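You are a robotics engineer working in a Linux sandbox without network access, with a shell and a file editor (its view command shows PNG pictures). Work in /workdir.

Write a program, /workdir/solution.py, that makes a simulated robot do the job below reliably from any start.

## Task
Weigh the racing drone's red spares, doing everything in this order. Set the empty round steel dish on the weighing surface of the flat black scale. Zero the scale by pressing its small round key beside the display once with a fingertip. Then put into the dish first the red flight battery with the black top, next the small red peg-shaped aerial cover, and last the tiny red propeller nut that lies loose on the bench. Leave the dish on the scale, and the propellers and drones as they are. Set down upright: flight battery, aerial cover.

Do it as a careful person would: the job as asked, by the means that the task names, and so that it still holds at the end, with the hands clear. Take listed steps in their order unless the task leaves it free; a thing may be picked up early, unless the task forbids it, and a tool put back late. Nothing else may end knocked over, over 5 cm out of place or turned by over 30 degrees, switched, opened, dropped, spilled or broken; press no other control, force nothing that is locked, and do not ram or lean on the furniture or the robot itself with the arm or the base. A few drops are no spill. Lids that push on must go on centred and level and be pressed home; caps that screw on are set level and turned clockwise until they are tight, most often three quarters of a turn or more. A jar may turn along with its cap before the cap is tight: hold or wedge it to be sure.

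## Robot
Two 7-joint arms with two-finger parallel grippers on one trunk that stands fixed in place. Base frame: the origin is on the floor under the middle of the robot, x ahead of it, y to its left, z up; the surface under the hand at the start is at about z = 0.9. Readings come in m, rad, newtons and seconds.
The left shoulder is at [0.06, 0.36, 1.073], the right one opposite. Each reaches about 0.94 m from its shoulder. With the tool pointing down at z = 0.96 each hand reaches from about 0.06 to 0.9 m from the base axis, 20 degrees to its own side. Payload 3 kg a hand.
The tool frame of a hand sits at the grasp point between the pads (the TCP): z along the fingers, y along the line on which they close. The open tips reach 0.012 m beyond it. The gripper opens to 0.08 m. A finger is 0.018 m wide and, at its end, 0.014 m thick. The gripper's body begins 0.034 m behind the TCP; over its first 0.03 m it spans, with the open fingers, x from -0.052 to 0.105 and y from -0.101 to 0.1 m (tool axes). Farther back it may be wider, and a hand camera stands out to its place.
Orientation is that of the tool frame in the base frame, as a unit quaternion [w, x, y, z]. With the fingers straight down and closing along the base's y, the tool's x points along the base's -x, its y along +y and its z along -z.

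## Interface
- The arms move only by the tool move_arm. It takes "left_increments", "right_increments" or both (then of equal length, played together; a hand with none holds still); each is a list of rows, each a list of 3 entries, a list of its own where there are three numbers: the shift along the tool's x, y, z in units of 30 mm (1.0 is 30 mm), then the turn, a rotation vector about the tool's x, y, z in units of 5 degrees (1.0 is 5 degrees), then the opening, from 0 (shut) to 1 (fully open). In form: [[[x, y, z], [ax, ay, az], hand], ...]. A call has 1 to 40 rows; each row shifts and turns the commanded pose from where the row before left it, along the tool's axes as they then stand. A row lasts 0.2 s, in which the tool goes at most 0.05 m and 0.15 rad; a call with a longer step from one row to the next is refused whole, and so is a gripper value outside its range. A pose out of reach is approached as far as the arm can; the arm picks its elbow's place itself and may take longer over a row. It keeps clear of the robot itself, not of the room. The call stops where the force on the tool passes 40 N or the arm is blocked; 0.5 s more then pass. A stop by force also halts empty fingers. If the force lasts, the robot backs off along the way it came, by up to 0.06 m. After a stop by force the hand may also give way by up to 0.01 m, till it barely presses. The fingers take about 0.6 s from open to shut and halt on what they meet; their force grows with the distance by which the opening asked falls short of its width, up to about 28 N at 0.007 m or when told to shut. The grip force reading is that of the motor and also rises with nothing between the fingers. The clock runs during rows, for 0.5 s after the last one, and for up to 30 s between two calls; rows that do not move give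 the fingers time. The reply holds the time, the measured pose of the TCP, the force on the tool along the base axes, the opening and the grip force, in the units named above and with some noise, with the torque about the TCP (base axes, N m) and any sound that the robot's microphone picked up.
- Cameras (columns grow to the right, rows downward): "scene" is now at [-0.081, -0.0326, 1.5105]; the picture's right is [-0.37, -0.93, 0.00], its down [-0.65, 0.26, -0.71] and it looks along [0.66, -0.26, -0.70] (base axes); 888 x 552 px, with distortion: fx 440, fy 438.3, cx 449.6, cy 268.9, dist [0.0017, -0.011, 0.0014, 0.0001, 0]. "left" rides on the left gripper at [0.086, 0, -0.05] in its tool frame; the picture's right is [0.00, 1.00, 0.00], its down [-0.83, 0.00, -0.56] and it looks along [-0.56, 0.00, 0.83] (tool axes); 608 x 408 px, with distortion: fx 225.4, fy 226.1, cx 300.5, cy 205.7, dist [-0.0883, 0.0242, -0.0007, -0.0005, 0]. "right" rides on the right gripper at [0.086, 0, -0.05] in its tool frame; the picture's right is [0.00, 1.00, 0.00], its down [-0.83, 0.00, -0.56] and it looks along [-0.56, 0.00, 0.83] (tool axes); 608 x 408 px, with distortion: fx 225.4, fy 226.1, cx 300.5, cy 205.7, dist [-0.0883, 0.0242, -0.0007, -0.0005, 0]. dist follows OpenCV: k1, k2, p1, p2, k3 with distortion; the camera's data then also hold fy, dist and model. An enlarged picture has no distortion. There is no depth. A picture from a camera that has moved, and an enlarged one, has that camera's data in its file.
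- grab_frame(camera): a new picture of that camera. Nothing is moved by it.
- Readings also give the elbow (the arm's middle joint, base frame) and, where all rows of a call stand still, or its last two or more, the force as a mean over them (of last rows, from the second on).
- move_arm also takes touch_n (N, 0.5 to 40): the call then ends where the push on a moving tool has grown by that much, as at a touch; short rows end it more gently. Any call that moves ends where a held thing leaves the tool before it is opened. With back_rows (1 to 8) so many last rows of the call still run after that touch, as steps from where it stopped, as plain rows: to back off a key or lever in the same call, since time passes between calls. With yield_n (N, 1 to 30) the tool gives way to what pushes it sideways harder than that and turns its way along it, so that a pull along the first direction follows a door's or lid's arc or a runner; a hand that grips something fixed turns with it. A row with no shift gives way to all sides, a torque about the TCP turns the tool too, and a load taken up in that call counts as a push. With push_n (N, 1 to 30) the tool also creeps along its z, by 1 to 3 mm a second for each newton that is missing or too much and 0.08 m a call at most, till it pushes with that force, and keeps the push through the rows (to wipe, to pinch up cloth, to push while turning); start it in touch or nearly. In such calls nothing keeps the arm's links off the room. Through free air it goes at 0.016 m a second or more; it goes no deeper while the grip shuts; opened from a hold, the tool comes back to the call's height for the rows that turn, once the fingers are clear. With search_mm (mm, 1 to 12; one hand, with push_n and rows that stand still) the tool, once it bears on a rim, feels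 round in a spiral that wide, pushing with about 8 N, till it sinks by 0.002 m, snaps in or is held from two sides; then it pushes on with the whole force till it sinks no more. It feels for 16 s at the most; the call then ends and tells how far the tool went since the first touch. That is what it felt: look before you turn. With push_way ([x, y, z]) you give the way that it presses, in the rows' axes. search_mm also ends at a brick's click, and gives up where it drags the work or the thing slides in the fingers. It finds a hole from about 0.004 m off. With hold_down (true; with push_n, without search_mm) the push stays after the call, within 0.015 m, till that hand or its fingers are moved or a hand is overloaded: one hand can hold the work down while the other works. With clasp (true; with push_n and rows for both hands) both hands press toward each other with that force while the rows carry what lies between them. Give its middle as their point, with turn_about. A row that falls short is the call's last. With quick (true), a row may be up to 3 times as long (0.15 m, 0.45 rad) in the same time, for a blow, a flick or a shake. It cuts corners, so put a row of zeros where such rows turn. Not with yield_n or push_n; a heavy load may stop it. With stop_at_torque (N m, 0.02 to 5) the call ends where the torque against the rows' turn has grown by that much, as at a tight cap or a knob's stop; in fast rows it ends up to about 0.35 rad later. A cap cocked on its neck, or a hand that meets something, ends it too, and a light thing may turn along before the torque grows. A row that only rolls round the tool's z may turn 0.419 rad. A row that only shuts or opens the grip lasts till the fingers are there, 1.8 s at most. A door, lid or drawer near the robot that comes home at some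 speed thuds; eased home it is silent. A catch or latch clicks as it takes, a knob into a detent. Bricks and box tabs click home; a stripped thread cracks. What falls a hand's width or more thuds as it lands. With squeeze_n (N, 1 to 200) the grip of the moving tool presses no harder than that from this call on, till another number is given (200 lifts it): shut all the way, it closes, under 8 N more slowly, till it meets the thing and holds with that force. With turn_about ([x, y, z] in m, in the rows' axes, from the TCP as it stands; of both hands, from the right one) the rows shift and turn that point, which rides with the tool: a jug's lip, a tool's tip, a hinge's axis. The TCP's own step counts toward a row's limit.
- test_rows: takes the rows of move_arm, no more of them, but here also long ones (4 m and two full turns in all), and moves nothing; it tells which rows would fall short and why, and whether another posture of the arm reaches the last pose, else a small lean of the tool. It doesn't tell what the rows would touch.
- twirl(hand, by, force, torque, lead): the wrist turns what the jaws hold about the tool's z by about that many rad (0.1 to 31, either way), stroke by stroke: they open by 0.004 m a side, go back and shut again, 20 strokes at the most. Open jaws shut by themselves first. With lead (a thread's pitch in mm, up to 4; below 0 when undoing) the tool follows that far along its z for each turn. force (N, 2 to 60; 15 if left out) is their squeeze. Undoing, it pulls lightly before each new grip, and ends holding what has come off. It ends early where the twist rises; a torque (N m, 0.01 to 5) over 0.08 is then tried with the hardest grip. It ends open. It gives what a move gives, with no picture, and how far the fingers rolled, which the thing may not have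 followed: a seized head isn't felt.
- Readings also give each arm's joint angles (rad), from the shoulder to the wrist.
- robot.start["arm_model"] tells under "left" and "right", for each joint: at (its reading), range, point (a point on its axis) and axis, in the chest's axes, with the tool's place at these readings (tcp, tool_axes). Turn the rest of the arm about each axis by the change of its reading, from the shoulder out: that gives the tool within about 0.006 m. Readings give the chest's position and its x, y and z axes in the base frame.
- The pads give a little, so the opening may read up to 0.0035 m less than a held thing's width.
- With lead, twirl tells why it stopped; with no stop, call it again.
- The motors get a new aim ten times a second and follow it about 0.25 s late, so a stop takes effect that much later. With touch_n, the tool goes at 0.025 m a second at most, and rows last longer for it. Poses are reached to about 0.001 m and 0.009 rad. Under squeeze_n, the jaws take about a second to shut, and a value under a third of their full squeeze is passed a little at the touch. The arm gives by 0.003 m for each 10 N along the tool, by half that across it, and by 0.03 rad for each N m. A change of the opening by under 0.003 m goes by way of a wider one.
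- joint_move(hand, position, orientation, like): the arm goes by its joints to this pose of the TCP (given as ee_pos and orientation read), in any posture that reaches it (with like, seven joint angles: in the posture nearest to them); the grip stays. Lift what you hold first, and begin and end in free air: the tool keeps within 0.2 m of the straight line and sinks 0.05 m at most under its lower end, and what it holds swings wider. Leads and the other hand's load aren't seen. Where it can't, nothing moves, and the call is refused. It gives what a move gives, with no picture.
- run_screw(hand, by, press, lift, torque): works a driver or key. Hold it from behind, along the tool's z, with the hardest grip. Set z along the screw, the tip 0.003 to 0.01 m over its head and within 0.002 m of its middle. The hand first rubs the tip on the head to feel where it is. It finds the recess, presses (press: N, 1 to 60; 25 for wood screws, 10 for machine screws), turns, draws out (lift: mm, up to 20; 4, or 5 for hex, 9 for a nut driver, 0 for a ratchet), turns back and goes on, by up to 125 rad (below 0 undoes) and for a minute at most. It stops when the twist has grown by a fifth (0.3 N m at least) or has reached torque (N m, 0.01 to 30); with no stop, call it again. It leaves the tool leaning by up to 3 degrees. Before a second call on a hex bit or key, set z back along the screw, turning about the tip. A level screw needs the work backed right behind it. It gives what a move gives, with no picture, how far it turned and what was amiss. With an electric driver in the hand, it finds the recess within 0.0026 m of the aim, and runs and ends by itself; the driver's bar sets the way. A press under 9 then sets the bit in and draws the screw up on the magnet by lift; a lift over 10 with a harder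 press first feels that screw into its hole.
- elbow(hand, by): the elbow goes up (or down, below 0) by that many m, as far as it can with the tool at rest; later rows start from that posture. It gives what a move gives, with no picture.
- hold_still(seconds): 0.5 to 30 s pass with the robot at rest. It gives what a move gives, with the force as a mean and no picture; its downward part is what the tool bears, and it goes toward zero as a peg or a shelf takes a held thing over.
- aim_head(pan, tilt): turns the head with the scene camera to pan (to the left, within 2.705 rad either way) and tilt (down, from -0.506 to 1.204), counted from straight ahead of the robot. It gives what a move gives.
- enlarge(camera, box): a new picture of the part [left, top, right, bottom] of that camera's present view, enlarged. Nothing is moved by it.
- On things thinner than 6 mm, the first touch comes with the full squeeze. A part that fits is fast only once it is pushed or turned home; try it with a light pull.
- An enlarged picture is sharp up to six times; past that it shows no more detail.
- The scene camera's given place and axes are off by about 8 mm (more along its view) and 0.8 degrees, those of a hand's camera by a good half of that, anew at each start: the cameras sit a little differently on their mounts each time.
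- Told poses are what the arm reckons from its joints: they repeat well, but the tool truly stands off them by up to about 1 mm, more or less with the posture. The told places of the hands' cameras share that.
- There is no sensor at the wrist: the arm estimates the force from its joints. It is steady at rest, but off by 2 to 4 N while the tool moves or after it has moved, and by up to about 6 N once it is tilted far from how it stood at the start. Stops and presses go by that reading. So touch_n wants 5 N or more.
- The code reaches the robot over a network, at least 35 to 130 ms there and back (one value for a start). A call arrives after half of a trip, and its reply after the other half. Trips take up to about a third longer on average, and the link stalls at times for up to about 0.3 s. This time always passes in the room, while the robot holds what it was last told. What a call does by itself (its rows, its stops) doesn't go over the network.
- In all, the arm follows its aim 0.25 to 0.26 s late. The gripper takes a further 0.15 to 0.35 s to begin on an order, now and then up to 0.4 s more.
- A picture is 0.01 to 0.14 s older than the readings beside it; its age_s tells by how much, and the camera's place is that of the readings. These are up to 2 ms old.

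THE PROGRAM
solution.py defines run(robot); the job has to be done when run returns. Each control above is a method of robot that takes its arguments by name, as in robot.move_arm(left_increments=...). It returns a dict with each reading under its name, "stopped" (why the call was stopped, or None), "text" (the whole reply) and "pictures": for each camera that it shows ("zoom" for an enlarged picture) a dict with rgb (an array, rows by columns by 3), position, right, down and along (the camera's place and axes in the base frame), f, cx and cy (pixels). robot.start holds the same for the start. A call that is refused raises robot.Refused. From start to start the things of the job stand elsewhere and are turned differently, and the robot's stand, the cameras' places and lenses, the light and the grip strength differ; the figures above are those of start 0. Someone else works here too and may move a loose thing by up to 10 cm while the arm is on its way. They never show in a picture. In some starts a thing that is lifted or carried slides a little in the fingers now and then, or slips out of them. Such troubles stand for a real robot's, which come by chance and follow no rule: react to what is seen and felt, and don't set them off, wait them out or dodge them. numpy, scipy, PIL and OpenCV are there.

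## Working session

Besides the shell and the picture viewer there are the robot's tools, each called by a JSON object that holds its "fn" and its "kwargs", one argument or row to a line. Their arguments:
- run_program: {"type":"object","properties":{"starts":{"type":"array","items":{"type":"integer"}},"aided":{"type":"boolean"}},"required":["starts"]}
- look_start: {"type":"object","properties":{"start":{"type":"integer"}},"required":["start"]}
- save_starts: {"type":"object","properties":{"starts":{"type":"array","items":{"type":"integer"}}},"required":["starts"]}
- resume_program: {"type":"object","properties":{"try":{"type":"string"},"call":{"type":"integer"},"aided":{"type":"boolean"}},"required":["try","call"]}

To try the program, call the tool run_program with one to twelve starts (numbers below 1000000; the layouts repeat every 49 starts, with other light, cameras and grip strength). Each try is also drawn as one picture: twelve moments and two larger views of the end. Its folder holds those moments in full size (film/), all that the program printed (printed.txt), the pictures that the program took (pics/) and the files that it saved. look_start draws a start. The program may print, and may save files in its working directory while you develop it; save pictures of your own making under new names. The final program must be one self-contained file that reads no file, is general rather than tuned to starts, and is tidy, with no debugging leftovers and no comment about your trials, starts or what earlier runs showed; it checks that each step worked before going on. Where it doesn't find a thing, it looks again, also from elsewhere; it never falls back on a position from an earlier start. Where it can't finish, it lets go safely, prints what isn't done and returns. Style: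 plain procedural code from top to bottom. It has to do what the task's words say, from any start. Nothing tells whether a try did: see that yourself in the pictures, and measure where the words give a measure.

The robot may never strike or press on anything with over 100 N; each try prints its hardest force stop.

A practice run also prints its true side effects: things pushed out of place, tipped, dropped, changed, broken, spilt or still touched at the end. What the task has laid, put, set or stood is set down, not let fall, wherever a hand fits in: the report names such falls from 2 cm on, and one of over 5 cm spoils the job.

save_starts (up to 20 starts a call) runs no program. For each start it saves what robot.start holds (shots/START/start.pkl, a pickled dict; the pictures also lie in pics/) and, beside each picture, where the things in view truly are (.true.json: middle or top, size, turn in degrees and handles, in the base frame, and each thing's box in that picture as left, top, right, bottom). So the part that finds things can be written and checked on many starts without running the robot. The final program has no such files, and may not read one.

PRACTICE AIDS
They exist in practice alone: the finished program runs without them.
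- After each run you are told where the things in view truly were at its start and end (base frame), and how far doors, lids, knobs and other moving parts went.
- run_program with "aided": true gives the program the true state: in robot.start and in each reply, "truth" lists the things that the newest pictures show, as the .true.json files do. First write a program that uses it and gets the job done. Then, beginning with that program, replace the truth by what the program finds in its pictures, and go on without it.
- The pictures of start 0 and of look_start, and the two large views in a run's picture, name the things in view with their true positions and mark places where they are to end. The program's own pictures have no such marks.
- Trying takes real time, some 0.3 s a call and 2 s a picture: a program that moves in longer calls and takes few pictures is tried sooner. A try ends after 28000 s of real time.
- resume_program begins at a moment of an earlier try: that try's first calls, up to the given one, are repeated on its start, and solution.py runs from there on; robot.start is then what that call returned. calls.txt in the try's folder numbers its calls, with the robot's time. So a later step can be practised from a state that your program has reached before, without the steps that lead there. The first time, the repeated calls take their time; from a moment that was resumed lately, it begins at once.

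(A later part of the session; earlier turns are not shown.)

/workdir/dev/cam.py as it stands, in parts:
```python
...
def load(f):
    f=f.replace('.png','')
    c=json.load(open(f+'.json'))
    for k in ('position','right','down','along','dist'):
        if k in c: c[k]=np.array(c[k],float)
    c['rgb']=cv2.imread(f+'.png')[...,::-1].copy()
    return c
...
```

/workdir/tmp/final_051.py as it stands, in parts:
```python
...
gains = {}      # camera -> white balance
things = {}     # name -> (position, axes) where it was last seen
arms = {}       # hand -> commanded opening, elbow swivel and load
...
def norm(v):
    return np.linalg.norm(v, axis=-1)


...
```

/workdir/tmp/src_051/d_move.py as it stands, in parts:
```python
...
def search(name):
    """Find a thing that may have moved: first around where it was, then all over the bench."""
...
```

View /workdir/tmp/m1019.png

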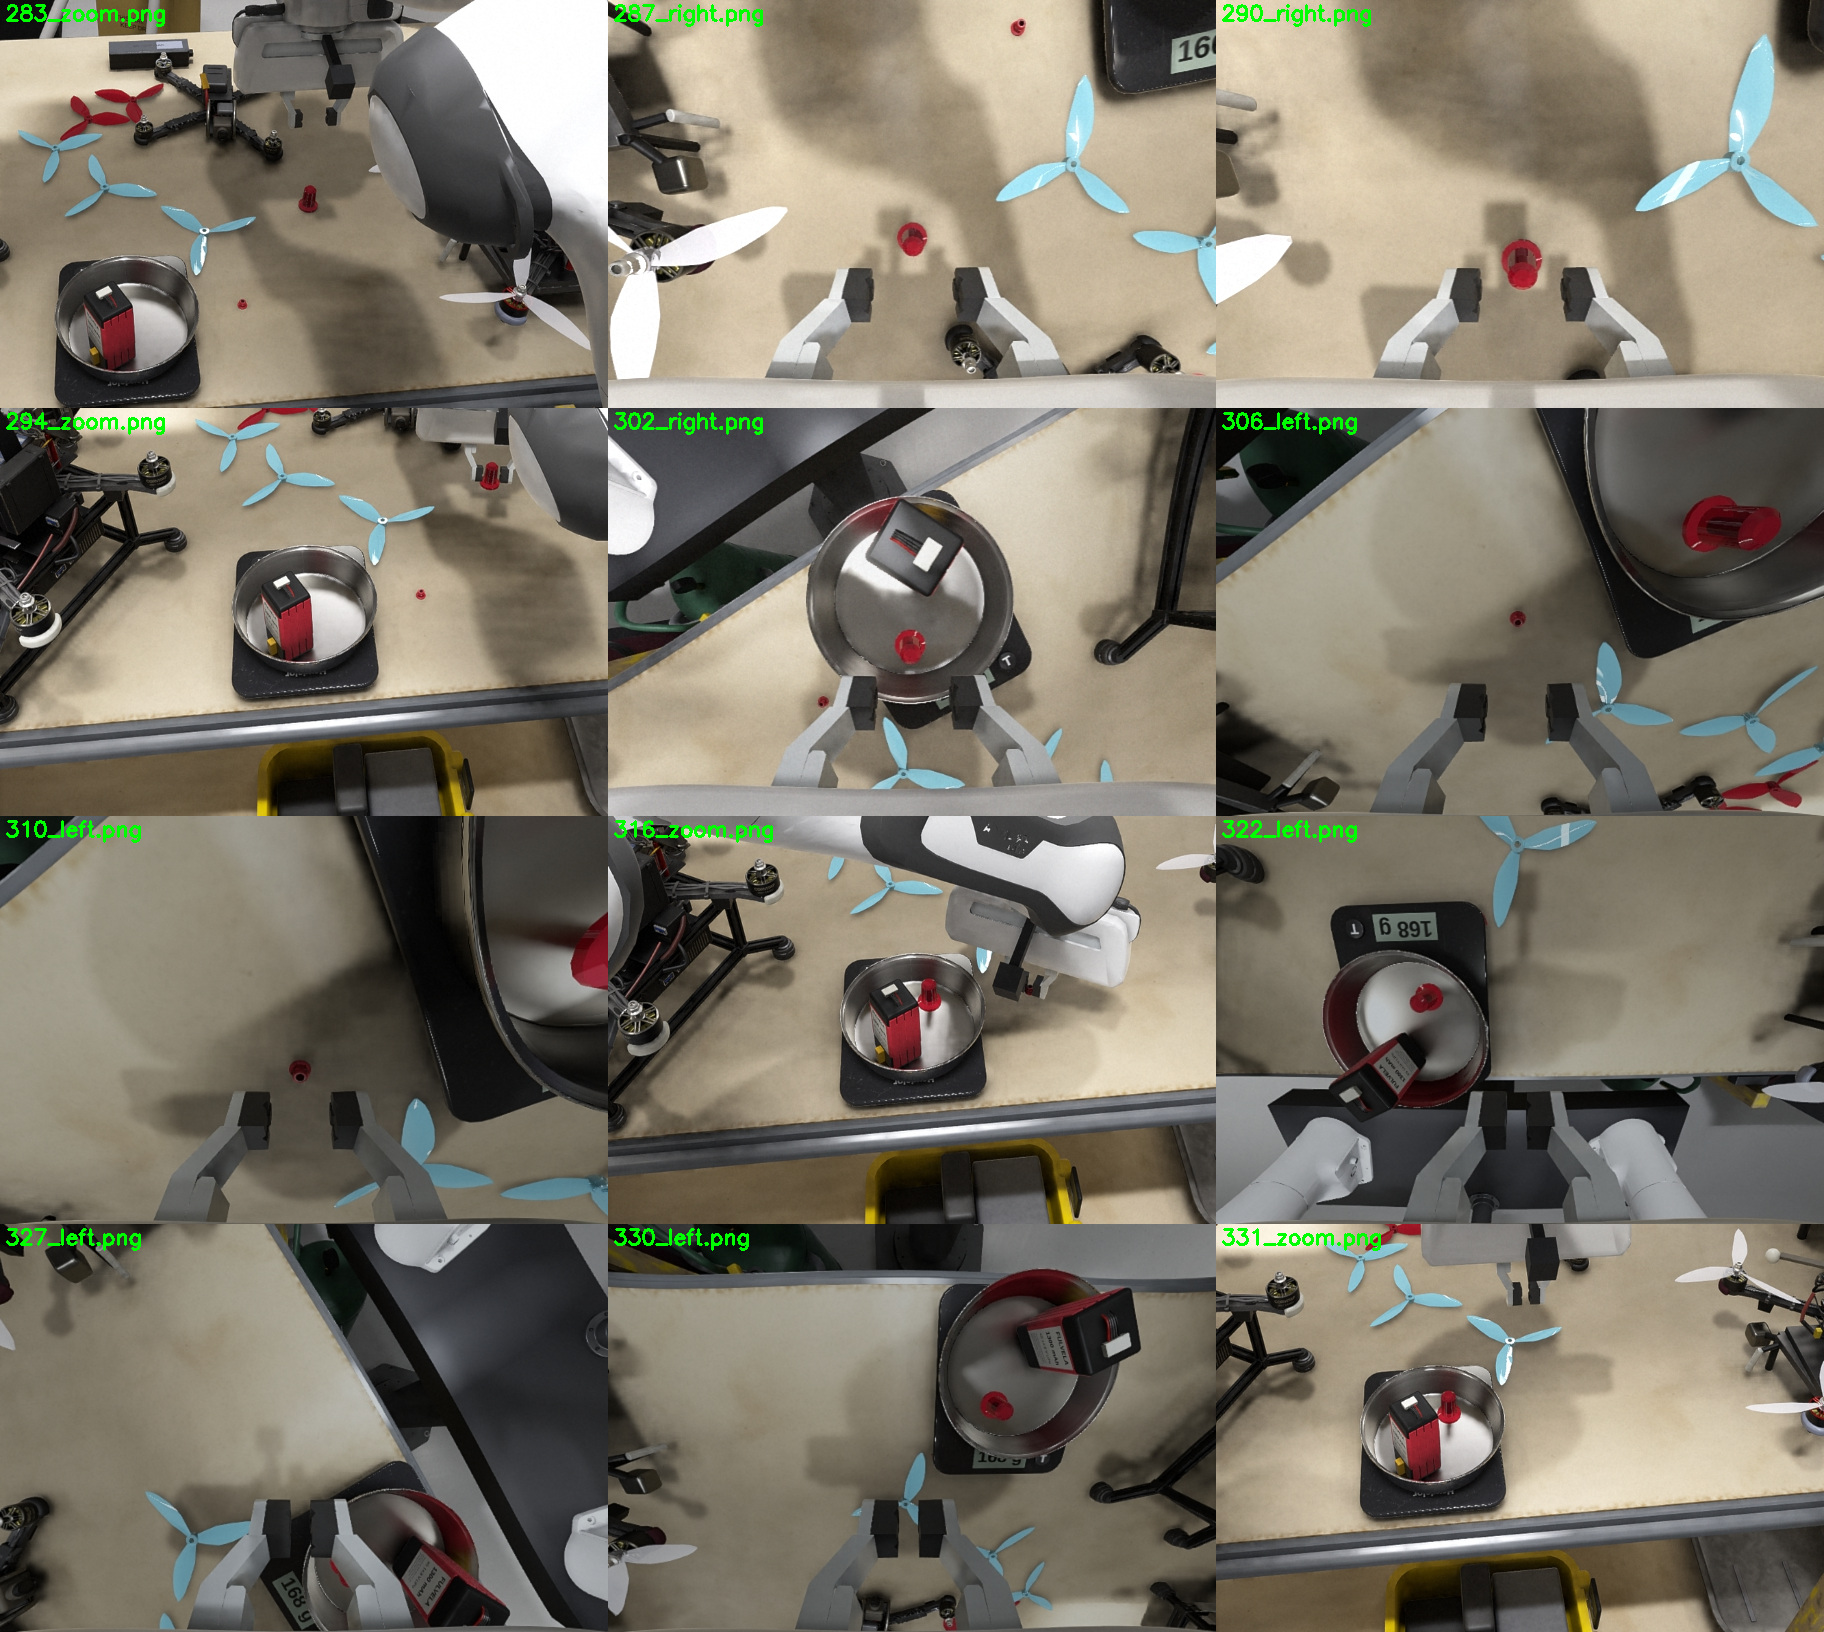

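```bash
cd /workdir && ls dev && cat > solution.py <<'E'
def run(robot):
    s = robot.start
    for k in ('time','stopped','right_ee_pos','right_orientation','right_joint angles','right_elbow','left_ee_pos','left_joint angles'):
        print(k, s.get(k))
    print(s.get('text')[:600])
    seen = {}
    for pan, tilt in ((0, 1.2), (-0.6, 1.2), (0.6, 1.2), (0, 0.7)):
        robot.aim_head(pan=pan, tilt=tilt)
        r = robot.grab_frame(camera='scene')
        for t in r.get('truth') or []:
            if t['name'] == 'propeller nut' and t['centre'][2] < .93 or 'survey drone' == t['name']: print(t['name'], t['centre'])
E
```

```text
calib.py
cam.py
carve.py
carve2.py
d1.py
d2.py
d3.py
d4.py
data.py
drop.py
dropdish.py
grips.py
kin.py
lib0.py
lib1.py
m1.py
m10.py
m11.py
m12.py
m13.py
m14.py
m15.py
m16.py
m17.py
m18.py
m19.py
m2.py
m20.py
m21.py
m22.py
m23.py
m3.py
m30.py
m31.py
m32.py
m33.py
m4.py
m5.py
m6.py
m7.py
m8.py
m9.py
map.py
mem.py
mont.py
motor.py
off.py
post.py
rep.py
resume.py
short.py
sum.sh
summ.py
t1.py
t2.py
t3.py
t4.py
t5.py
t6.py
t7.py
t8.py
unused.py
v1.py
v2.py
x_nut.py
x_nut2.py
x_nut3.py
```

{"fn": "resume_program", "kwargs": {
  "try": "052_start1019",
  "call": 379,
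  "aided": true
}}

```text
start 1019: the program ran to its end; ended at 687 s after 8 calls; force stops 0; side effects: red nut was dropped, not set down; propeller nut was let fall 5 cm into its place; picture: runs/053_start1019/film.png
truly, at the start (base frame, m): steel parts dish middle [0.47, -0.27, 0.921], turned -90.0 degrees; kitchen scale pan top [0.432, 0.01, 0.918], turned 90.0 degrees; kitchen scale tare button middle [0.524, 0.058, 0.919], slid to -0.0 (shut 0.0, open 0.002); flight battery middle [0.602, -0.282, 0.939], turned -49.0 degrees; dish top [0.47, -0.27, 0.914], turned -90.0 degrees; aerial cover middle [0.927, -0.027, 0.914], turned -90.0 degrees; propeller nut middle [0.477, -0.126, 0.903], turned -90.0 degrees; propeller nut middle [0.521, 0.151, 1.072], turned -90.0 degrees; research drone rear right motor middle [0.521, 0.151, 1.054], turned to -0.0 degrees (shut 0.0, open 360.0); propeller nut middle [0.389, -0.393, 0.993], turned -90.0 degrees; large anticlockwise propeller middle [0.372, -0.403, 0.986], turned -150.0 degrees; propeller nut middle [0.35, 0.233, 1.072], turned -90.0 degrees; survey drone front right motor middle [0.389, -0.393, 0.976], turned to 0.0 degrees (shut 0.0, open 360.0); propeller nut middle [0.598, -0.375, 0.993], turned -90.0 degrees; research drone front right motor middle [0.35, 0.233, 1.054], turned to -0.0 degrees (shut 0.0, open 360.0); large clockwise propeller middle [0.616, -0.383, 0.986], turned -22.0 degrees
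truly, at the end (base frame, m): steel parts dish middle [0.429, 0.006, 0.939], turned -64.0 degrees; kitchen scale pan top [0.432, 0.01, 0.918], turned 90.0 degrees; kitchen scale tare button middle [0.524, 0.058, 0.919], slid to -0.0 (shut 0.0, open 0.002); flight battery middle [0.399, 0.027, 0.971], turned 29.0 degrees; dish top [0.429, 0.006, 0.932], turned -64.0 degrees; aerial cover middle [0.461, -0.011, 0.946], turned -170.0 degrees; propeller nut middle [0.529, -0.06, 0.904], turned -178.0 degrees; propeller nut middle [0.737, -0.209, 0.936], turned -90.0 degrees; far racing drone front right motor middle [0.737, -0.209, 0.919], turned to -0.0 degrees (shut 0.0, open 360.0); racing drone middle [0.844, -0.144, 0.936], turned -90.0 degrees; propeller nut middle [0.913, -0.258, 0.936], turned -90.0 degrees; far racing drone rear right motor middle [0.913, -0.258, 0.919], turned to -0.0 degrees (shut 0.0, open 360.0); far racing drone front left motor middle [0.788, -0.03, 0.919], turned to -0.0 degrees (shut 0.0, open 360.0); propeller nut middle [0.598, -0.375, 0.993], turned -90.0 degrees; large clockwise propeller middle [0.616, -0.383, 0.986], turned -22.0 degrees; survey drone front left motor middle [0.598, -0.375, 0.976], turned to 0.0 degrees (shut 0.0, open 360.0)
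truly, parts that move: kitchen scale tare button slides from 0 (shut) to 2 (open) mm: -0 at the start, -0 to 1.5 on the way, -0 at the end; research drone rear right motor turns from 0 (shut) to 360 (open) degrees: -0 at the start, -0 to -0 on the way, -0 at the end; survey drone front right motor turns from 0 (shut) to 360 (open) degrees: 0 at the start, 0 to 0 on the way, 0 at the end; research drone front right motor turns from 0 (shut) to 360 (open) degrees: -0 at the start, -0 to -0 on the way, -0 at the end; research drone front left motor turns from 0 (shut) to 360 (open) degrees: -0 at the start, -0 to -0 on the way, -0 at the end; survey drone front left motor turns from 0 (shut) to 360 (open) degrees: 0 at the start, 0 to 0 on the way, 0 at the end; research drone rear left motor turns from 0 (shut) to 360 (open) degrees: -0 at the start, -0 to -0 on the way, -0 at the end; second research drone front right motor turns from 0 (shut) to 360 (open) degrees: -0 at the start, -0 to -0 on the way, -0 at the end
time 679.7
stopped None
right_ee_pos [0.7901, -0.2326, 1.0186]
right_orientation [0.066, 0.859, -0.496, 0.113]
right_joint angles [2.688, -0.951, -2.005, 1.276, -1.107, 1.443, -1.436]
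right_elbow [0.3421, -0.4139, 1.228]
left_ee_pos [0.4203, 0.4523, 1.3275]
left_joint angles [0.051, -0.518, -0.201, 1.906, -0.094, 1.747, -1.016]
time: 679.7
left_ee_pos: [0.4203, 0.4523, 1.3275]
left_orientation: [0.001, 0.423, 0.906, -0.003]
left_wrist_force: [0.3, -0.3, 1.4]
left_torque: [-0.13, -0.14, -0.04]
left_finger_gap: 0.0084
left_gripper_force: 0.0
left_joint angles: [0.051, -0.518, -0.201, 1.906, -0.094, 1.747, -1.016]
left_elbow: [-0.025, 0.3811, 1.3882]
right_ee_pos: [0.7901, -0.2326, 1.0186]
right_orientation: [0.066, 0.859, -0.496, 0.113]
right_wrist_force: [0.1, 0.2, -1.3]
right_torque: [-0.19, -0.2, -0.15]
right_finger_gap: 0.034
right_gripper_force: 0.0
right_joint angles: [2.688, -0.951, -2.005, 1.276, -1.107, 1.443,
propeller nut [0.529, -0.06, 0.904]
propeller nut [0.529, -0.06, 0.904]
propeller nut [0.529, -0.06, 0.904]
propeller nut [0.529, -0.06, 0.904]
```

```bash
cd /workdir && cp tmp/final_051.py solution.py && ls runs/052_start1019/pics | tail -4; cat runs/052_start1019/pics/322_left.json; python - <<'E'
import glob, cv2, numpy as np, os, json
fs=sorted(glob.glob('runs/052_start1019/pics/*.png'))
fs=[f for f in fs if int(os.path.basename(f)[:3])>=322]
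P=np.array([0.529,-0.06,0.904]); ims=[]
for f in fs:
    j=json.load(open(f[:-4]+'.json'))
    d=P-np.array(j['position']); c=np.array([d@j['right'],d@j['down'],d@j['along']])
    K=np.array([[j['f'],0,j['cx']],[0,j.get('fy',j['f']),j['cy']],[0,0,1.]])
    if c[2]<=0: continue
    u=cv2.projectPoints(c[None],np.zeros(3),np.zeros(3),K,np.array(j.get('dist',[0]*5),float))[0].ravel()
    im=cv2.imread(f)
    if not(0<u[0]<im.shape[1] and 0<u[1]<im.shape[0]): continue
    crop=cv2.resize(cv2.getRectSubPix(im,(60,60),tuple(map(float,u))),(240,240),interpolation=cv2.INTER_CUBIC)
    cv2.putText(crop,os.path.basename(f)[:5]+' az%.0f el%.0f'%(np.degrees(np.arctan2(-d[1],-d[0])),np.degrees(np.arcsin(-d[2]/np.linalg.norm(d)))),(2,15),0,0.5,(0,255,0),1); ims.append(crop)
while len(ims)%7: ims.append(ims[0]*0)
cv2.imwrite('tmp/n1019.png',np.vstack([np.hstack(ims[i:i+7]) for i in range(0,len(ims),7)]))
E
```

```text
466_right.json
466_right.png
467_zoom.json
467_zoom.png
{"position": [0.5096, -0.0931, 1.1418], "right": [-0.0017, -1.0, 0.0009], "down": [-0.9448, 0.0019, 0.3279], "along": [-0.3279, -0.0003, -0.9448], "f": 225.4, "cx": 300.5, "cy": 205.7, "fy": 226.1, "dist": [-0.0883, 0.0242, -0.0007, -0.0005, 0], "model": "radial", "age_s": 0.031}
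```

View /workdir/tmp/n1019.png

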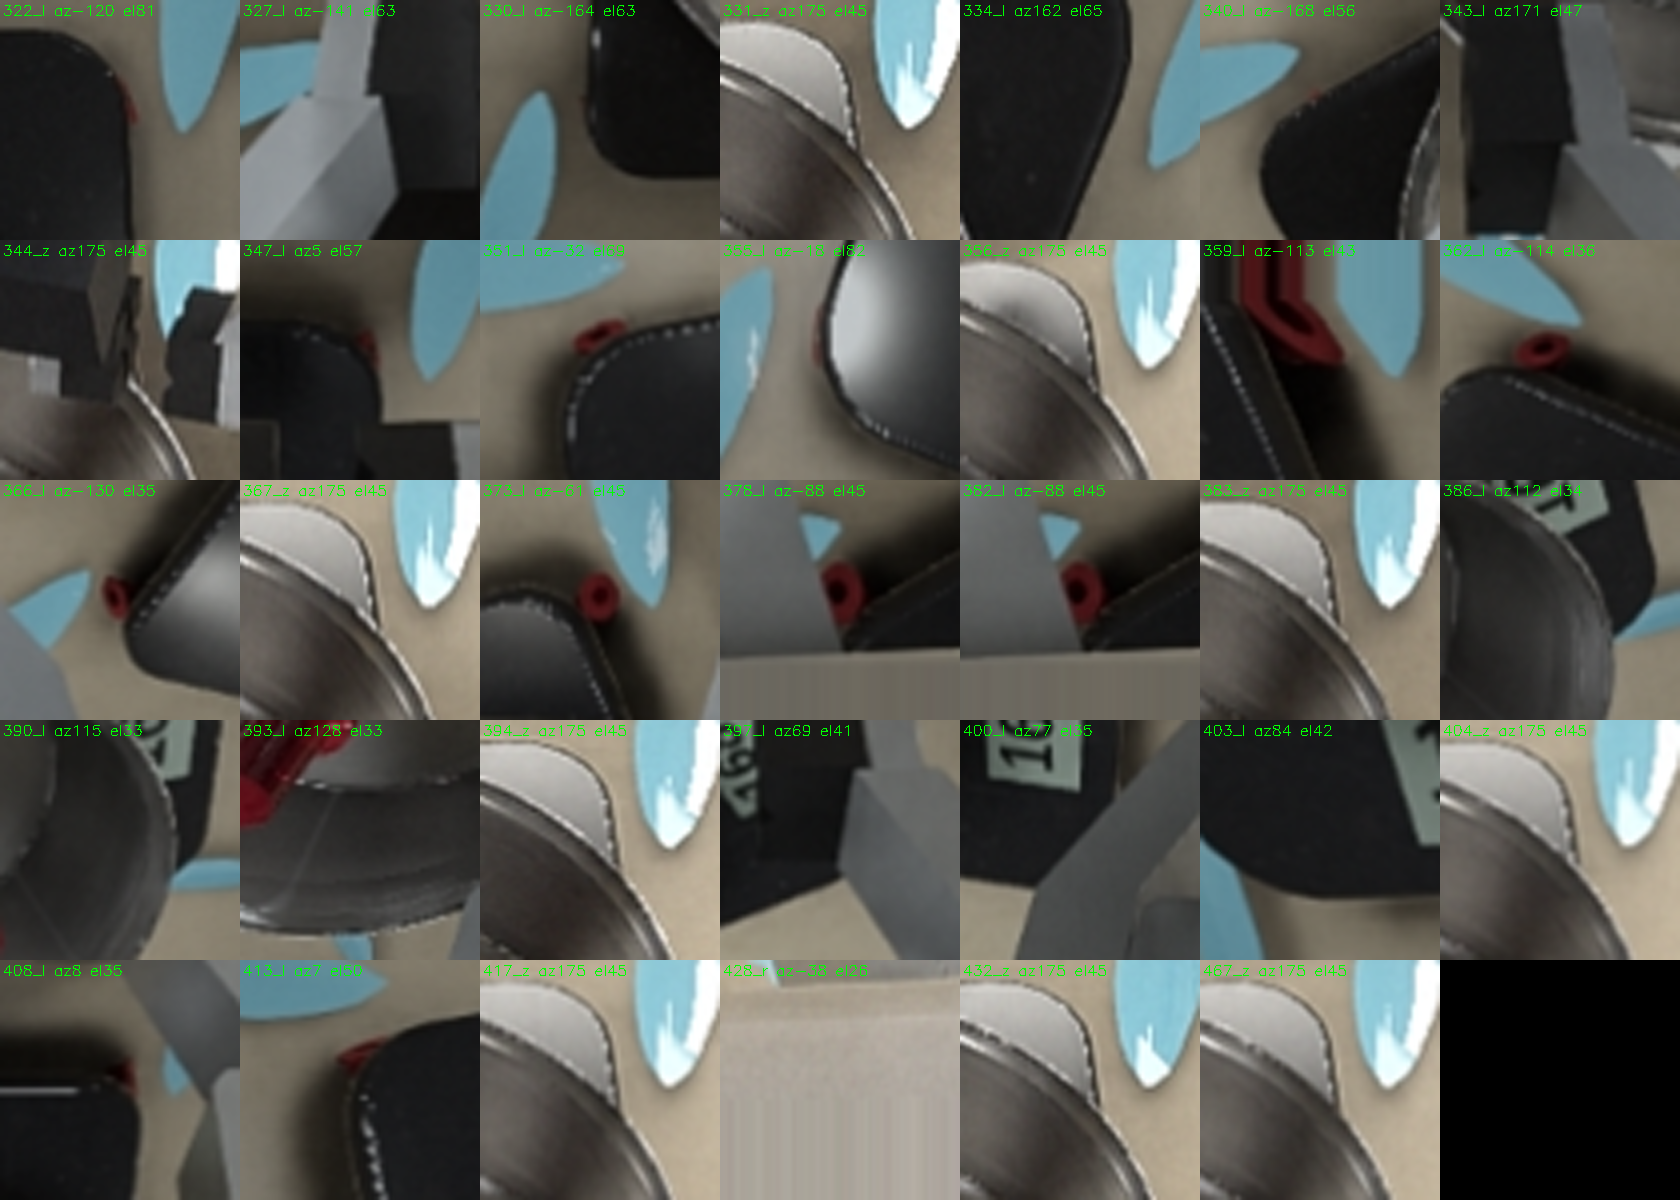

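```bash
cd /workdir && cat dev/resume.py; echo ------; cat dev/off.py; echo ------; cat dev/drop.py; echo -----; cat dev/x_nut3.py; echo ----; cat dev/sum.sh dev/summ.py
```

```text
# usage: resume.py RUN VIEW names...   appends a harness that restores the state as of that view
import pickle,sys,base64,zlib
V,m,g,maps=pickle.load(open('runs/'+sys.argv[1]+'/views.pkl','rb'));v,T,th,ar=V[int(sys.argv[2])]
blob=base64.b64encode(zlib.compress(pickle.dumps((m,g,maps,th,{h:a[1] for h,a in ar.items()})))).decode()
open('solution.py','a').write('''
import base64,zlib
def _run(robot):
    m,g,maps,th,ar=pickle.loads(zlib.decompress(base64.b64decode(%r)))
    state.update(robot=robot, readings=robot.start, set_aside=[], bumps=0, failed=[], outlines={name: outline(name, 0.35 * SIGHTS, 500) for name in ('scale',*SPARES)}, **maps)
    mounts.update(m);gains.update(g);things.update(th);arms.update(ar);command('hold_still',seconds=.5);state['head']=snap('scene');map_clutter()
    names=%r;search(names[0])
    for _ in range(3):
        if upright(names[0]) or graspable(names[0])>-.4 or not nudge(names[0]):break
    for n in names:bring(n,on_scale if n=='dish' else in_dish)
'''%(blob,sys.argv[3:]))
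------
import pickle,sys,time,glob
src=''.join(open(f).read() for f in sorted(glob.glob('src/[a-y]_*.py')))
open('tmp/sol.py','w').write(src);sys.path.insert(0,'tmp')
from sol import *
import sol
from data import mont
np.set_printoptions(precision=3,suppress=True,linewidth=220)
NAME={'scale':'kitchen scale','dish':'steel parts dish','battery':'flight battery','cover':'aerial cover','nut':'propeller nut'}
GAP={'survey':.08,'aerial':.04,'flight':.07,'kitchen':0,'propeller':.03,'steel':.03}
def load(s,run='012'):
    D=pickle.load(open(f'runs/{run}_start{s}/data.pkl','rb'));mounts.update(pickle.load(open(f'tmp/mount2_{s}.pkl','rb')))
    V=[make_view(c,p) for t,c,p,T in D]
    for c in mounts:gains[c]=white_balance([v for v,d in zip(V,D) if v['camera']==c and d[0][:4] in('head','surv')])
    for v,d in zip(V,D):
        classify(v)
        if v['camera']!='scene':
            R=v['axes']@np.array([[0,1,0],[-.829,0,-.559],[-.559,0,.829]]);mask_fingers(v,v['position']-R@[.086,0,-.05],R,.004 if run=='012' else GAP[d[0].split()[0]])
    if 'outlines' not in state:t=time.time();state['outlines']={n:outline(n,SIGHTS*.35,500) for n in HEIGHT};print('outlines',time.time()-t)
    return D,V
def true(T,n):
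    t=T[NAME[n]];R=spin(t['yaw']-(90 if n=='scale' else 0));p=np.r_[t['centre'][:2],t['foot_top_z'][0]]
    return p-(R@[0,.0033,0] if n=='battery' else 0),R
def err(T,n,f):
    if f[1] is None:return 'none'
    p,R=true(T,n);a=np.degrees(np.arctan2(*(R.T@f[2])[1::-1,0]));a=(a+90)%180-90 if n=='battery' else a if n=='scale' else 0
    return '%s %.2f/%.2f (%.1f %.1f) %s%s'%(n[:4],f[0],sorted([0]+[g[0] for g in state['fits']])[-2],*((f[1]-p)[:2]*1000),'%.1fd'%a if a else '',' LYING' if f[2][2,2]<.9 else '')
COL={RED:(255,0,0),DARK:(0,0,255),PALE:(255,255,255),GREEN:(0,255,0),GLOSSY:(0,0,255)}
def overlay(v,n,p,R,size=300):
    X=p+R@(UP*HEIGHT[n]/2);u=project(v,X);k=1.4*np.hypot(RADIUS[n],HEIGHT[n]/2)*v['lens'][0,0]/((X-v['eye'])@v['matrix'][2])/(size/2)
    M=np.array([[k,0,u[0]-size/2*k],[0,k,u[1]-size/2*k]]);im=cv2.warpAffine((255*(v['rgb']/255)**.7).astype(np.uint8),M,(size,size),flags=cv2.WARP_INVERSE_MAP|cv2.INTER_CUBIC)
    P,c=outline(n,((v['eye']-p)@R)[None],5000)
    for q,cc in zip(((project(v,p+P[0]@R.T)-u)/k+size/2).astype(int),c[0]):
        if cc in COL and q.min()>=0 and q.max()<size:im[q[1],q[0]]=COL[cc]
    return im
def loadrun(run,cls=None):
    V,m,g,maps=pickle.load(open(run+'/views.pkl','rb'));mounts.update(m);gains.update(g);state.update(maps)
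    for i,(v,T,th,ar) in enumerate(V):
        v['rgb']=cv2.imdecode(v['rgb'],-1);v['seen']=cv2.imdecode(v['seen'],-1);correct_mount(v)
        if cls is None or i in cls:classify(v)
    if 'outlines' not in state:state['outlines']={n:outline(n,SIGHTS*.35,500) for n in HEIGHT}
    return V
def bright(v):return (255*(v['rgb']/255)**.7).astype(np.uint8)
------

# ---- fault injection: let go of each named load once, somewhere on its way
_pass = pass_along; _R = np.random.default_rng()
def pass_along(hand, path, goal):
    n = arms[hand]['load'] and arms[hand]['load'][0]
    if n in _DROP and not (n == 'cover' and goal[0][2] < .965):
        _DROP.remove(n); k = int(len(path) * _R.uniform(.3, 1))
        _pass(hand, path[:k + 1], stance_at(hand, path[k])); _log('INJECT', n, stance_of(hand)[0])
        set_gap(hand, float(reading(hand, 'finger_gap')) + .007); set_gap(hand, 0.0); return
    _pass(hand, path, goal)
-----

def run(robot):
    state.update(robot=robot, readings=robot.start)
    arms.update({hand: {'gap': 0.03, 'swivel': 0.0, 'drift': 0.0, 'load': None, 'parked': True} for hand in SIDE})
    h='right';P={'aerial cover':np.array([.569,-.226,.914]),'propeller nut':np.array([.477,-.126,.903])}
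    def see(n,p):
        T=[t for t in robot.grab_frame(camera=h)['truth'] if t['name']==n and norm(t['centre']-p)<.08]
        if not T:return p,-1
        return np.array(T[0]['centre']),T[0]['tilt']
    for n,kind,gap,sq in CASES:
        R=tool_axes(-40,8);p=P[n]
        follow(h,[(stance_of(h)[0]*[1,1,0]+UP*1.0,stance_of(h)[1]),(p*[1,1,0]+UP*1.0,R),(p*[1,1,0]+UP*.96,R)]);p,y=see(n,p)
        if 'nut' in n:
            q=p*[1,1,0]+UP*.917;follow(h,[(q,R)]);follow(h,[(q-UP*.009,R)],.001,touch_n=5)
        else:follow(h,[(p*[1,1,0]+UP*.935,R)],.01)
        set_gap(h,gap,squeeze_n=sq);q=stance_of(h)[0];out='F%.0f'%reading(h,'gripper_force')
        follow(h,[(q+UP*.012,R)],.008);q[:2]=(.47,-.15) if 'nut' in n else (.55,-.21)
        for k in range(5):
            if k and kind=='slow':follow(h,[(q+UP*.012+[0,-.04*(i%2),0],R) for i in range(1,3)],.004)
            if k and kind=='wig':follow(h,[(q+UP*(.008+.012*(i%2)),tool_axes(-40+12*(i%3-1),8)) for i in range(19)],.018)
            c,t=see(n,q);s=stance_of(h);out+=' %d/%.0f%s%d'%(reading(h,'finger_gap')*1e4,reading(h,'gripper_force'),str(np.round((c-s[0])@s[1]*1e3).astype(int)[[0,2]]),t)
            if reading(h,'finger_gap')<gap+.002:break
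        print(n[-5:],kind,gap,sq,out)
        follow(h,[(q+UP*.001,R)],.004);set_gap(h,.03);P[n]=c
----
#!/bin/bash
for d in "$@"; do echo "== $d"; grep -E "${P:-False|FAILED|search|nudge|INJECT|pick [a-z]|on_bench|lower|REFUSED|cut_off|SHIFT|left the tool|blocked|limit|Trace|real|thud}" $d/log.txt | sed -E 's/ +/ /g; s/TRUE/T/; s/z\[0\. 0\. 1\.\]//; s/\(the readings.*//; s/; the commanded.*//' | cut -c1-170; done
import json,glob,pickle,os,sys,numpy as np
def truth(s):
    T={}
    for c in ['scene','left','right']:
        for t in json.load(open(f'shots/{s}/pics/000_{c}.true.json'))['things']:
            n=t['name']
            if n=='propeller nut' and t['centre'][2]>.92: continue
            T.setdefault(n,t)
    return T
if __name__=='__main__':
  for s in sorted(int(x) for x in os.listdir('shots')):
    if not os.path.exists(f'shots/{s}/start.pkl'): continue
    d=pickle.load(open(f'shots/{s}/start.pkl','rb'))
    T=truth(s)
    P=lambda n: np.array(T[n].get('centre',T[n].get('top'))) if n in T else np.full(3,np.nan)
    o=P('kitchen scale pan')
    f=lambda v:'(%.3f %.3f)'%tuple(v[:2])
    c=P('aerial cover')
    print(s,'pan',o,T.get('kitchen scale pan',{}).get('yaw'),'dish',f(P('steel parts dish')-o),'bat',f(P('flight battery')-o),'cov',f(c-o),'nut',f(P('propeller nut')-o),'reach %.3f %.3f'%(np.linalg.norm(c-[.06,.36,1.073]),np.linalg.norm(c-[.06,-.36,1.073])), 'z %.2f %.2f'%(d['left_ee_pos'][2],d['right_ee_pos'][2]))
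```

```bash
cd /workdir && python - <<'E'
import glob,re,numpy as np
for f in sorted(glob.glob('runs/04[4-9]*/log.txt')+glob.glob('runs/050*/log.txt')):
    R={'l':[],'r':[]}
    for l in open(f):
        m=re.search(r'#(\d+) (\w) (\w) \[(.*?)\] y(\S+) l(\S+) b(\S+) s(\S+) sw(\S+) q (\S+)',l)
        if m: R[m[3]].append([int(m[1]),float(m[8]),float(m[9])]+[float(x) for x in m[10].split(',')]+[float(x) for x in m[4].split(',')])
    o=f.split('/')[1]
    for h in 'lr':
        A=np.array(R[h])
        if len(A):
            k=abs(A[:,2]-A[:,1]).argmax()
            o+=' | %s maxq1 %.1f lastq1 %.1f dsw %4.0f #%d at %s q %s'%(h,abs(A[:,3]).max(),A[-1,3],A[k,2]-A[k,1],A[k,0],np.round(A[k,7:],2),A[k,3:7])
    print(o)
E
```

```text
044_start12 | l maxq1 1.2 lastq1 0.3 dsw  -29 #181 at [0.42 0.45 1.33] q [ 0.5 -0.6 -0.5  1.9] | r maxq1 0.8 lastq1 0.1 dsw  -12 #264 at [ 0.42 -0.45  1.33] q [ 0.1 -0.5 -0.2  1.9]
044_start15 | l maxq1 1.1 lastq1 0.5 dsw  -35 #167 at [0.42 0.45 1.33] q [ 0.6 -0.6 -0.5  1.9] | r maxq1 0.7 lastq1 0.2 dsw  -18 #248 at [ 0.42 -0.45  1.33] q [ 0.2 -0.6 -0.3  1.9]
044_start25 | l maxq1 1.3 lastq1 0.4 dsw  -28 #183 at [0.42 0.45 1.33] q [ 0.5 -0.6 -0.5  1.9] | r maxq1 0.5 lastq1 -0.5 dsw  -17 #233 at [ 0.69 -0.1   1.  ] q [-0.   0.7  0.5  1.3]
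044_start74 | l maxq1 1.2 lastq1 0.3 dsw   33 #156 at [ 0.66 -0.15  0.95] q [ 1.2  0.9 -0.8  1.6] | r maxq1 0.6 lastq1 0.1 dsw  -13 #240 at [ 0.42 -0.45  1.33] q [ 0.1 -0.5 -0.2  1.9]
045_start0 | l maxq1 0.7 lastq1 -0.1 dsw   14 #256 at [0.35 0.03 1.07] q [ 0.1 -0.4  0.6  2.4] | r maxq1 1.2 lastq1 0.8 dsw  -42 #230 at [ 0.42 -0.45  1.33] q [ 0.8 -0.7 -0.6  1.9]
045_start21 | l maxq1 0.7 lastq1 -0.2 dsw   27 #278 at [0.34 0.07 1.07] q [-0.1 -0.6  0.7  2.5] | r maxq1 2.0 lastq1 0.8 dsw  -56 #151 at [ 0.38 -0.07  1.12] q [-1.1  1.   2.2  2.4]
045_start3 | l maxq1 1.4 lastq1 0.7 dsw  -46 #248 at [0.42 0.45 1.33] q [ 0.8 -0.7 -0.6  1.9] | r maxq1 0.5 lastq1 -0.3 dsw  -41 #276 at [0.48 0.11 0.99] q [-0.1  0.8  1.1  1.6]
045_start35 | l maxq1 0.5 lastq1 -0.2 dsw  -13 #259 at [ 0.48 -0.13  0.93] q [0.5 0.5 0.5 1.8] | r maxq1 1.3 lastq1 0.9 dsw  -49 #255 at [ 0.42 -0.45  1.33] q [ 0.9 -0.8 -0.6  1.9]
045_start6 | l maxq1 0.6 lastq1 -0.2 dsw   14 #285 at [0.39 0.03 1.07] q [-0.  -0.3  0.7  2.4] | r maxq1 1.2 lastq1 0.4 dsw  -47 #149 at [ 0.38 -0.02  1.15] q [-1.   0.8  2.2  2.2]
045_start9 | l maxq1 0.6 lastq1 -0.1 dsw   15 #293 at [0.39 0.08 1.07] q [-0.  -0.4  0.6  2.4] | r maxq1 1.4 lastq1 0.4 dsw  -54 #149 at [0.37 0.04 1.15] q [-0.7  0.8  2.   2.1]
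046_start14 | l maxq1 1.6 lastq1 0.8 dsw  -46 #328 at [0.42 0.45 1.33] q [ 0.8 -0.7 -0.6  1.9] | r maxq1 2.0 lastq1 -2.0 dsw  -68 #444 at [ 0.42 -0.45  1.33] q [-2.   0.9  2.4  1.8]
046_start39 | l maxq1 0.6 lastq1 -0.1 dsw   12 #111 at [0.33 0.18 1.25] q [ 0.2 -0.6  0.2  2.1] | r maxq1 2.2 lastq1 1.0 dsw  -57 #337 at [ 0.42 -0.45  1.33] q [ 1.  -0.8 -0.7  1.9]
046_start5 | l maxq1 0.4 lastq1 -0.4 dsw   24 #111 at [0.33 0.18 1.25] q [-0.1 -0.6  0.4  2.1] | r maxq1 2.3 lastq1 0.1 dsw  -57 #249 at [ 0.38 -0.24  1.02] q [-1.6  1.1  2.2  2.8]
046_start8 | l maxq1 0.8 lastq1 -0.7 dsw   39 #378 at [0.4  0.03 1.07] q [-0.6 -0.7  1.1  2.3] | r maxq1 2.2 lastq1 0.4 dsw   59 #157 at [ 0.3  -0.22  1.2 ] q [-0.7 -1.   0.6  2.3]
047_start13 | l maxq1 1.2 lastq1 0.5 dsw  -28 #285 at [0.42 0.45 1.33] q [ 0.5 -0.6 -0.5  1.9] | r maxq1 0.5 lastq1 -0.1 dsw   13 #104 at [ 0.45 -0.16  1.03] q [-0.5 -0.3  1.   2.3]
047_start16 | l maxq1 1.0 lastq1 0.0 dsw  -27 #164 at [0.42 0.45 1.33] q [ 0.5 -0.6 -0.4  1.9] | r maxq1 2.0 lastq1 -1.8 dsw  -78 #247 at [ 0.42 -0.45  1.33] q [-1.8  1.   2.4  1.8]
047_start5 | l maxq1 0.6 lastq1 -0.3 dsw   31 #293 at [0.34 0.08 1.07] q [-0.2 -0.7  0.8  2.5] | r maxq1 1.2 lastq1 0.4 dsw   53 #194 at [0.31 0.08 1.28] q [-0.6 -0.7  1.1  1.7]
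047_start8 | l maxq1 0.6 lastq1 -0.2 dsw  -11 #202 at [ 0.43 -0.13  0.91] q [0.6 0.5 0.4 1.9] | r maxq1 0.9 lastq1 0.5 dsw  -31 #195 at [ 0.42 -0.45  1.33] q [ 0.5 -0.6 -0.5  1.9]
049_start1005 | l maxq1 1.2 lastq1 0.1 dsw  -25 #180 at [0.42 0.45 1.33] q [ 0.4 -0.6 -0.4  1.9] | r maxq1 2.0 lastq1 -2.0 dsw  -65 #269 at [ 0.42 -0.45  1.33] q [-2.   0.9  2.4  1.9]
050_start12 | l maxq1 1.0 lastq1 0.9 dsw   19 #154 at [ 0.71 -0.05  0.94] q [ 1.   0.7 -0.5  1.6]
050_start25 | l maxq1 1.3 lastq1 0.7 dsw   38 #156 at [ 0.69 -0.08  0.94] q [ 1.3  0.9 -0.9  1.7]
```

View /workdir/runs/052_start1021/film.png

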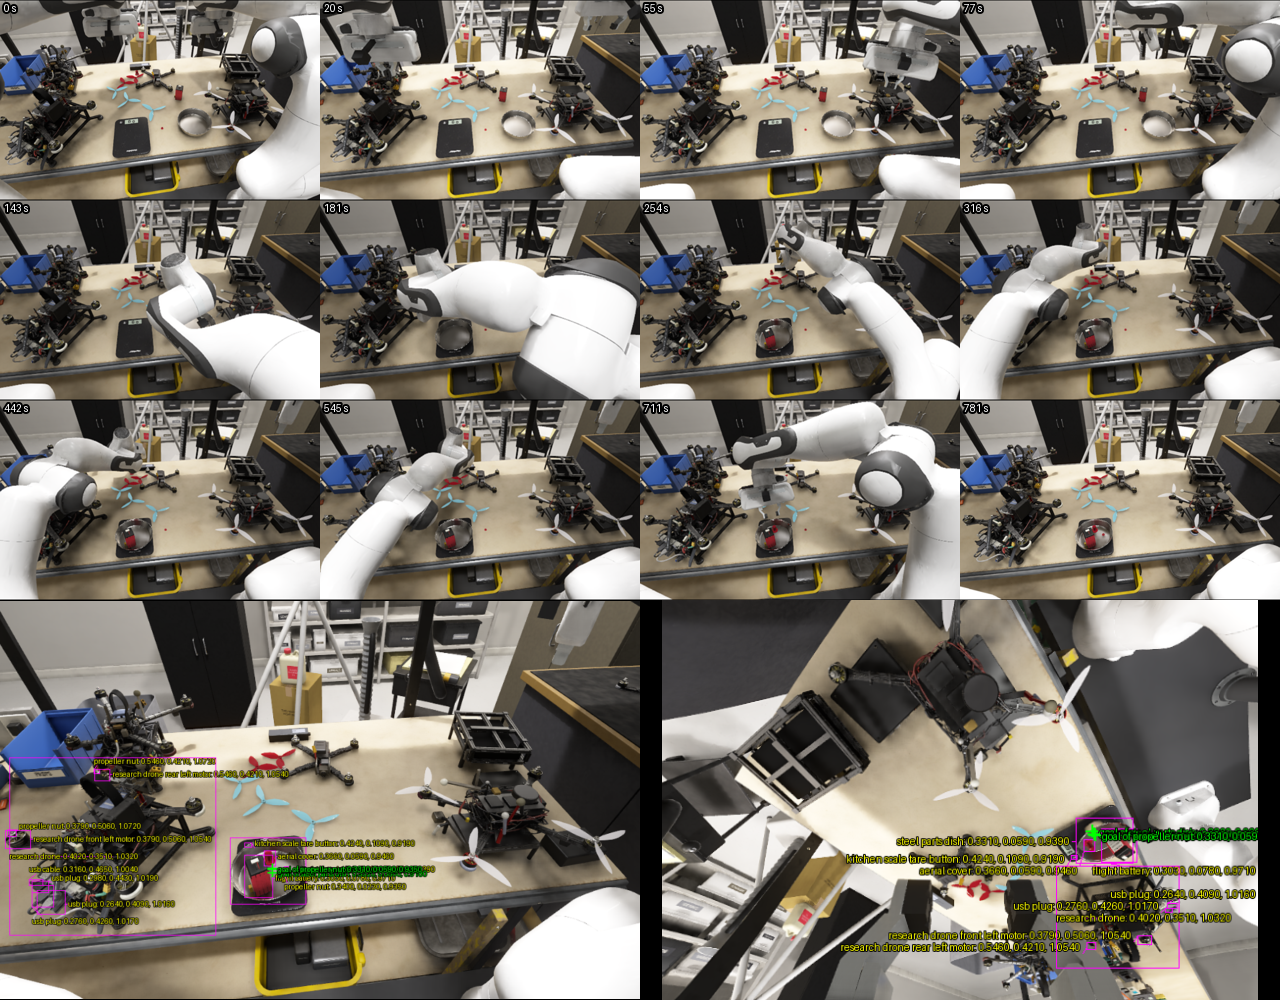

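```bash
cd /workdir && sed -n 100,560p runs/052_start1021/calls.txt | awk '{printf "%s", ($1%20==0? " ["$1":"int($2)"s]":"") substr($4,1,2) " "}' | sed 's/ho gr/G/g; s/mo/m/g; s/jo/J/g'
```

```text
 [100:101s]m G m m G m G m m m m m m m m G  [120:174s]m G m m m m m G m G m G m m m en  [140:215s]m m m m m G m J m J J J J J J J J J J  [160:245s]G J J J J J G J J J J J J J J J J J  [180:266s]J J m G m m G m m el m G en m m m J  [200:304s]J J J J J J G J J J J J G J J J m J  [220:323s]J J J m m G m m m G m G en m J J J  [240:355s]J J J J J J J J J J J J G J J J J J ho  [260:375s]gr J J J m J J J J J m m G m m el m G  [280:405s]m G en m J J J J J J J J J J J J J J m  [300:429s]G m G m m m m J m m G m m el m G  [320:461s]m G en m J J J J J J J J J J J J J J J  [340:484s]G J J J J J G J J m J J J J m m G  [360:511s]m m el m G m G en m J J J J J J J J J  [380:536s]J J J J G J J J J J G J J J m J J J  [400:554s]J m m G m m el m G m G en m J J J J  [420:585s]J G J J J J J G J J J m J J J J J J  [440:603s]J J J J J m m G m m m G m G en m m  [460:641s]J J J J J J m G m G m m m en m J J J  [480:669s]J J J J J J J J J J J J J J J J J J J J  [500:689s]J J J J J J J J J J m m m m m m m G m  [520:719s]m m G m G m m m m m en m m m m m G  [540:756s]m G m m G m G en m 
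```

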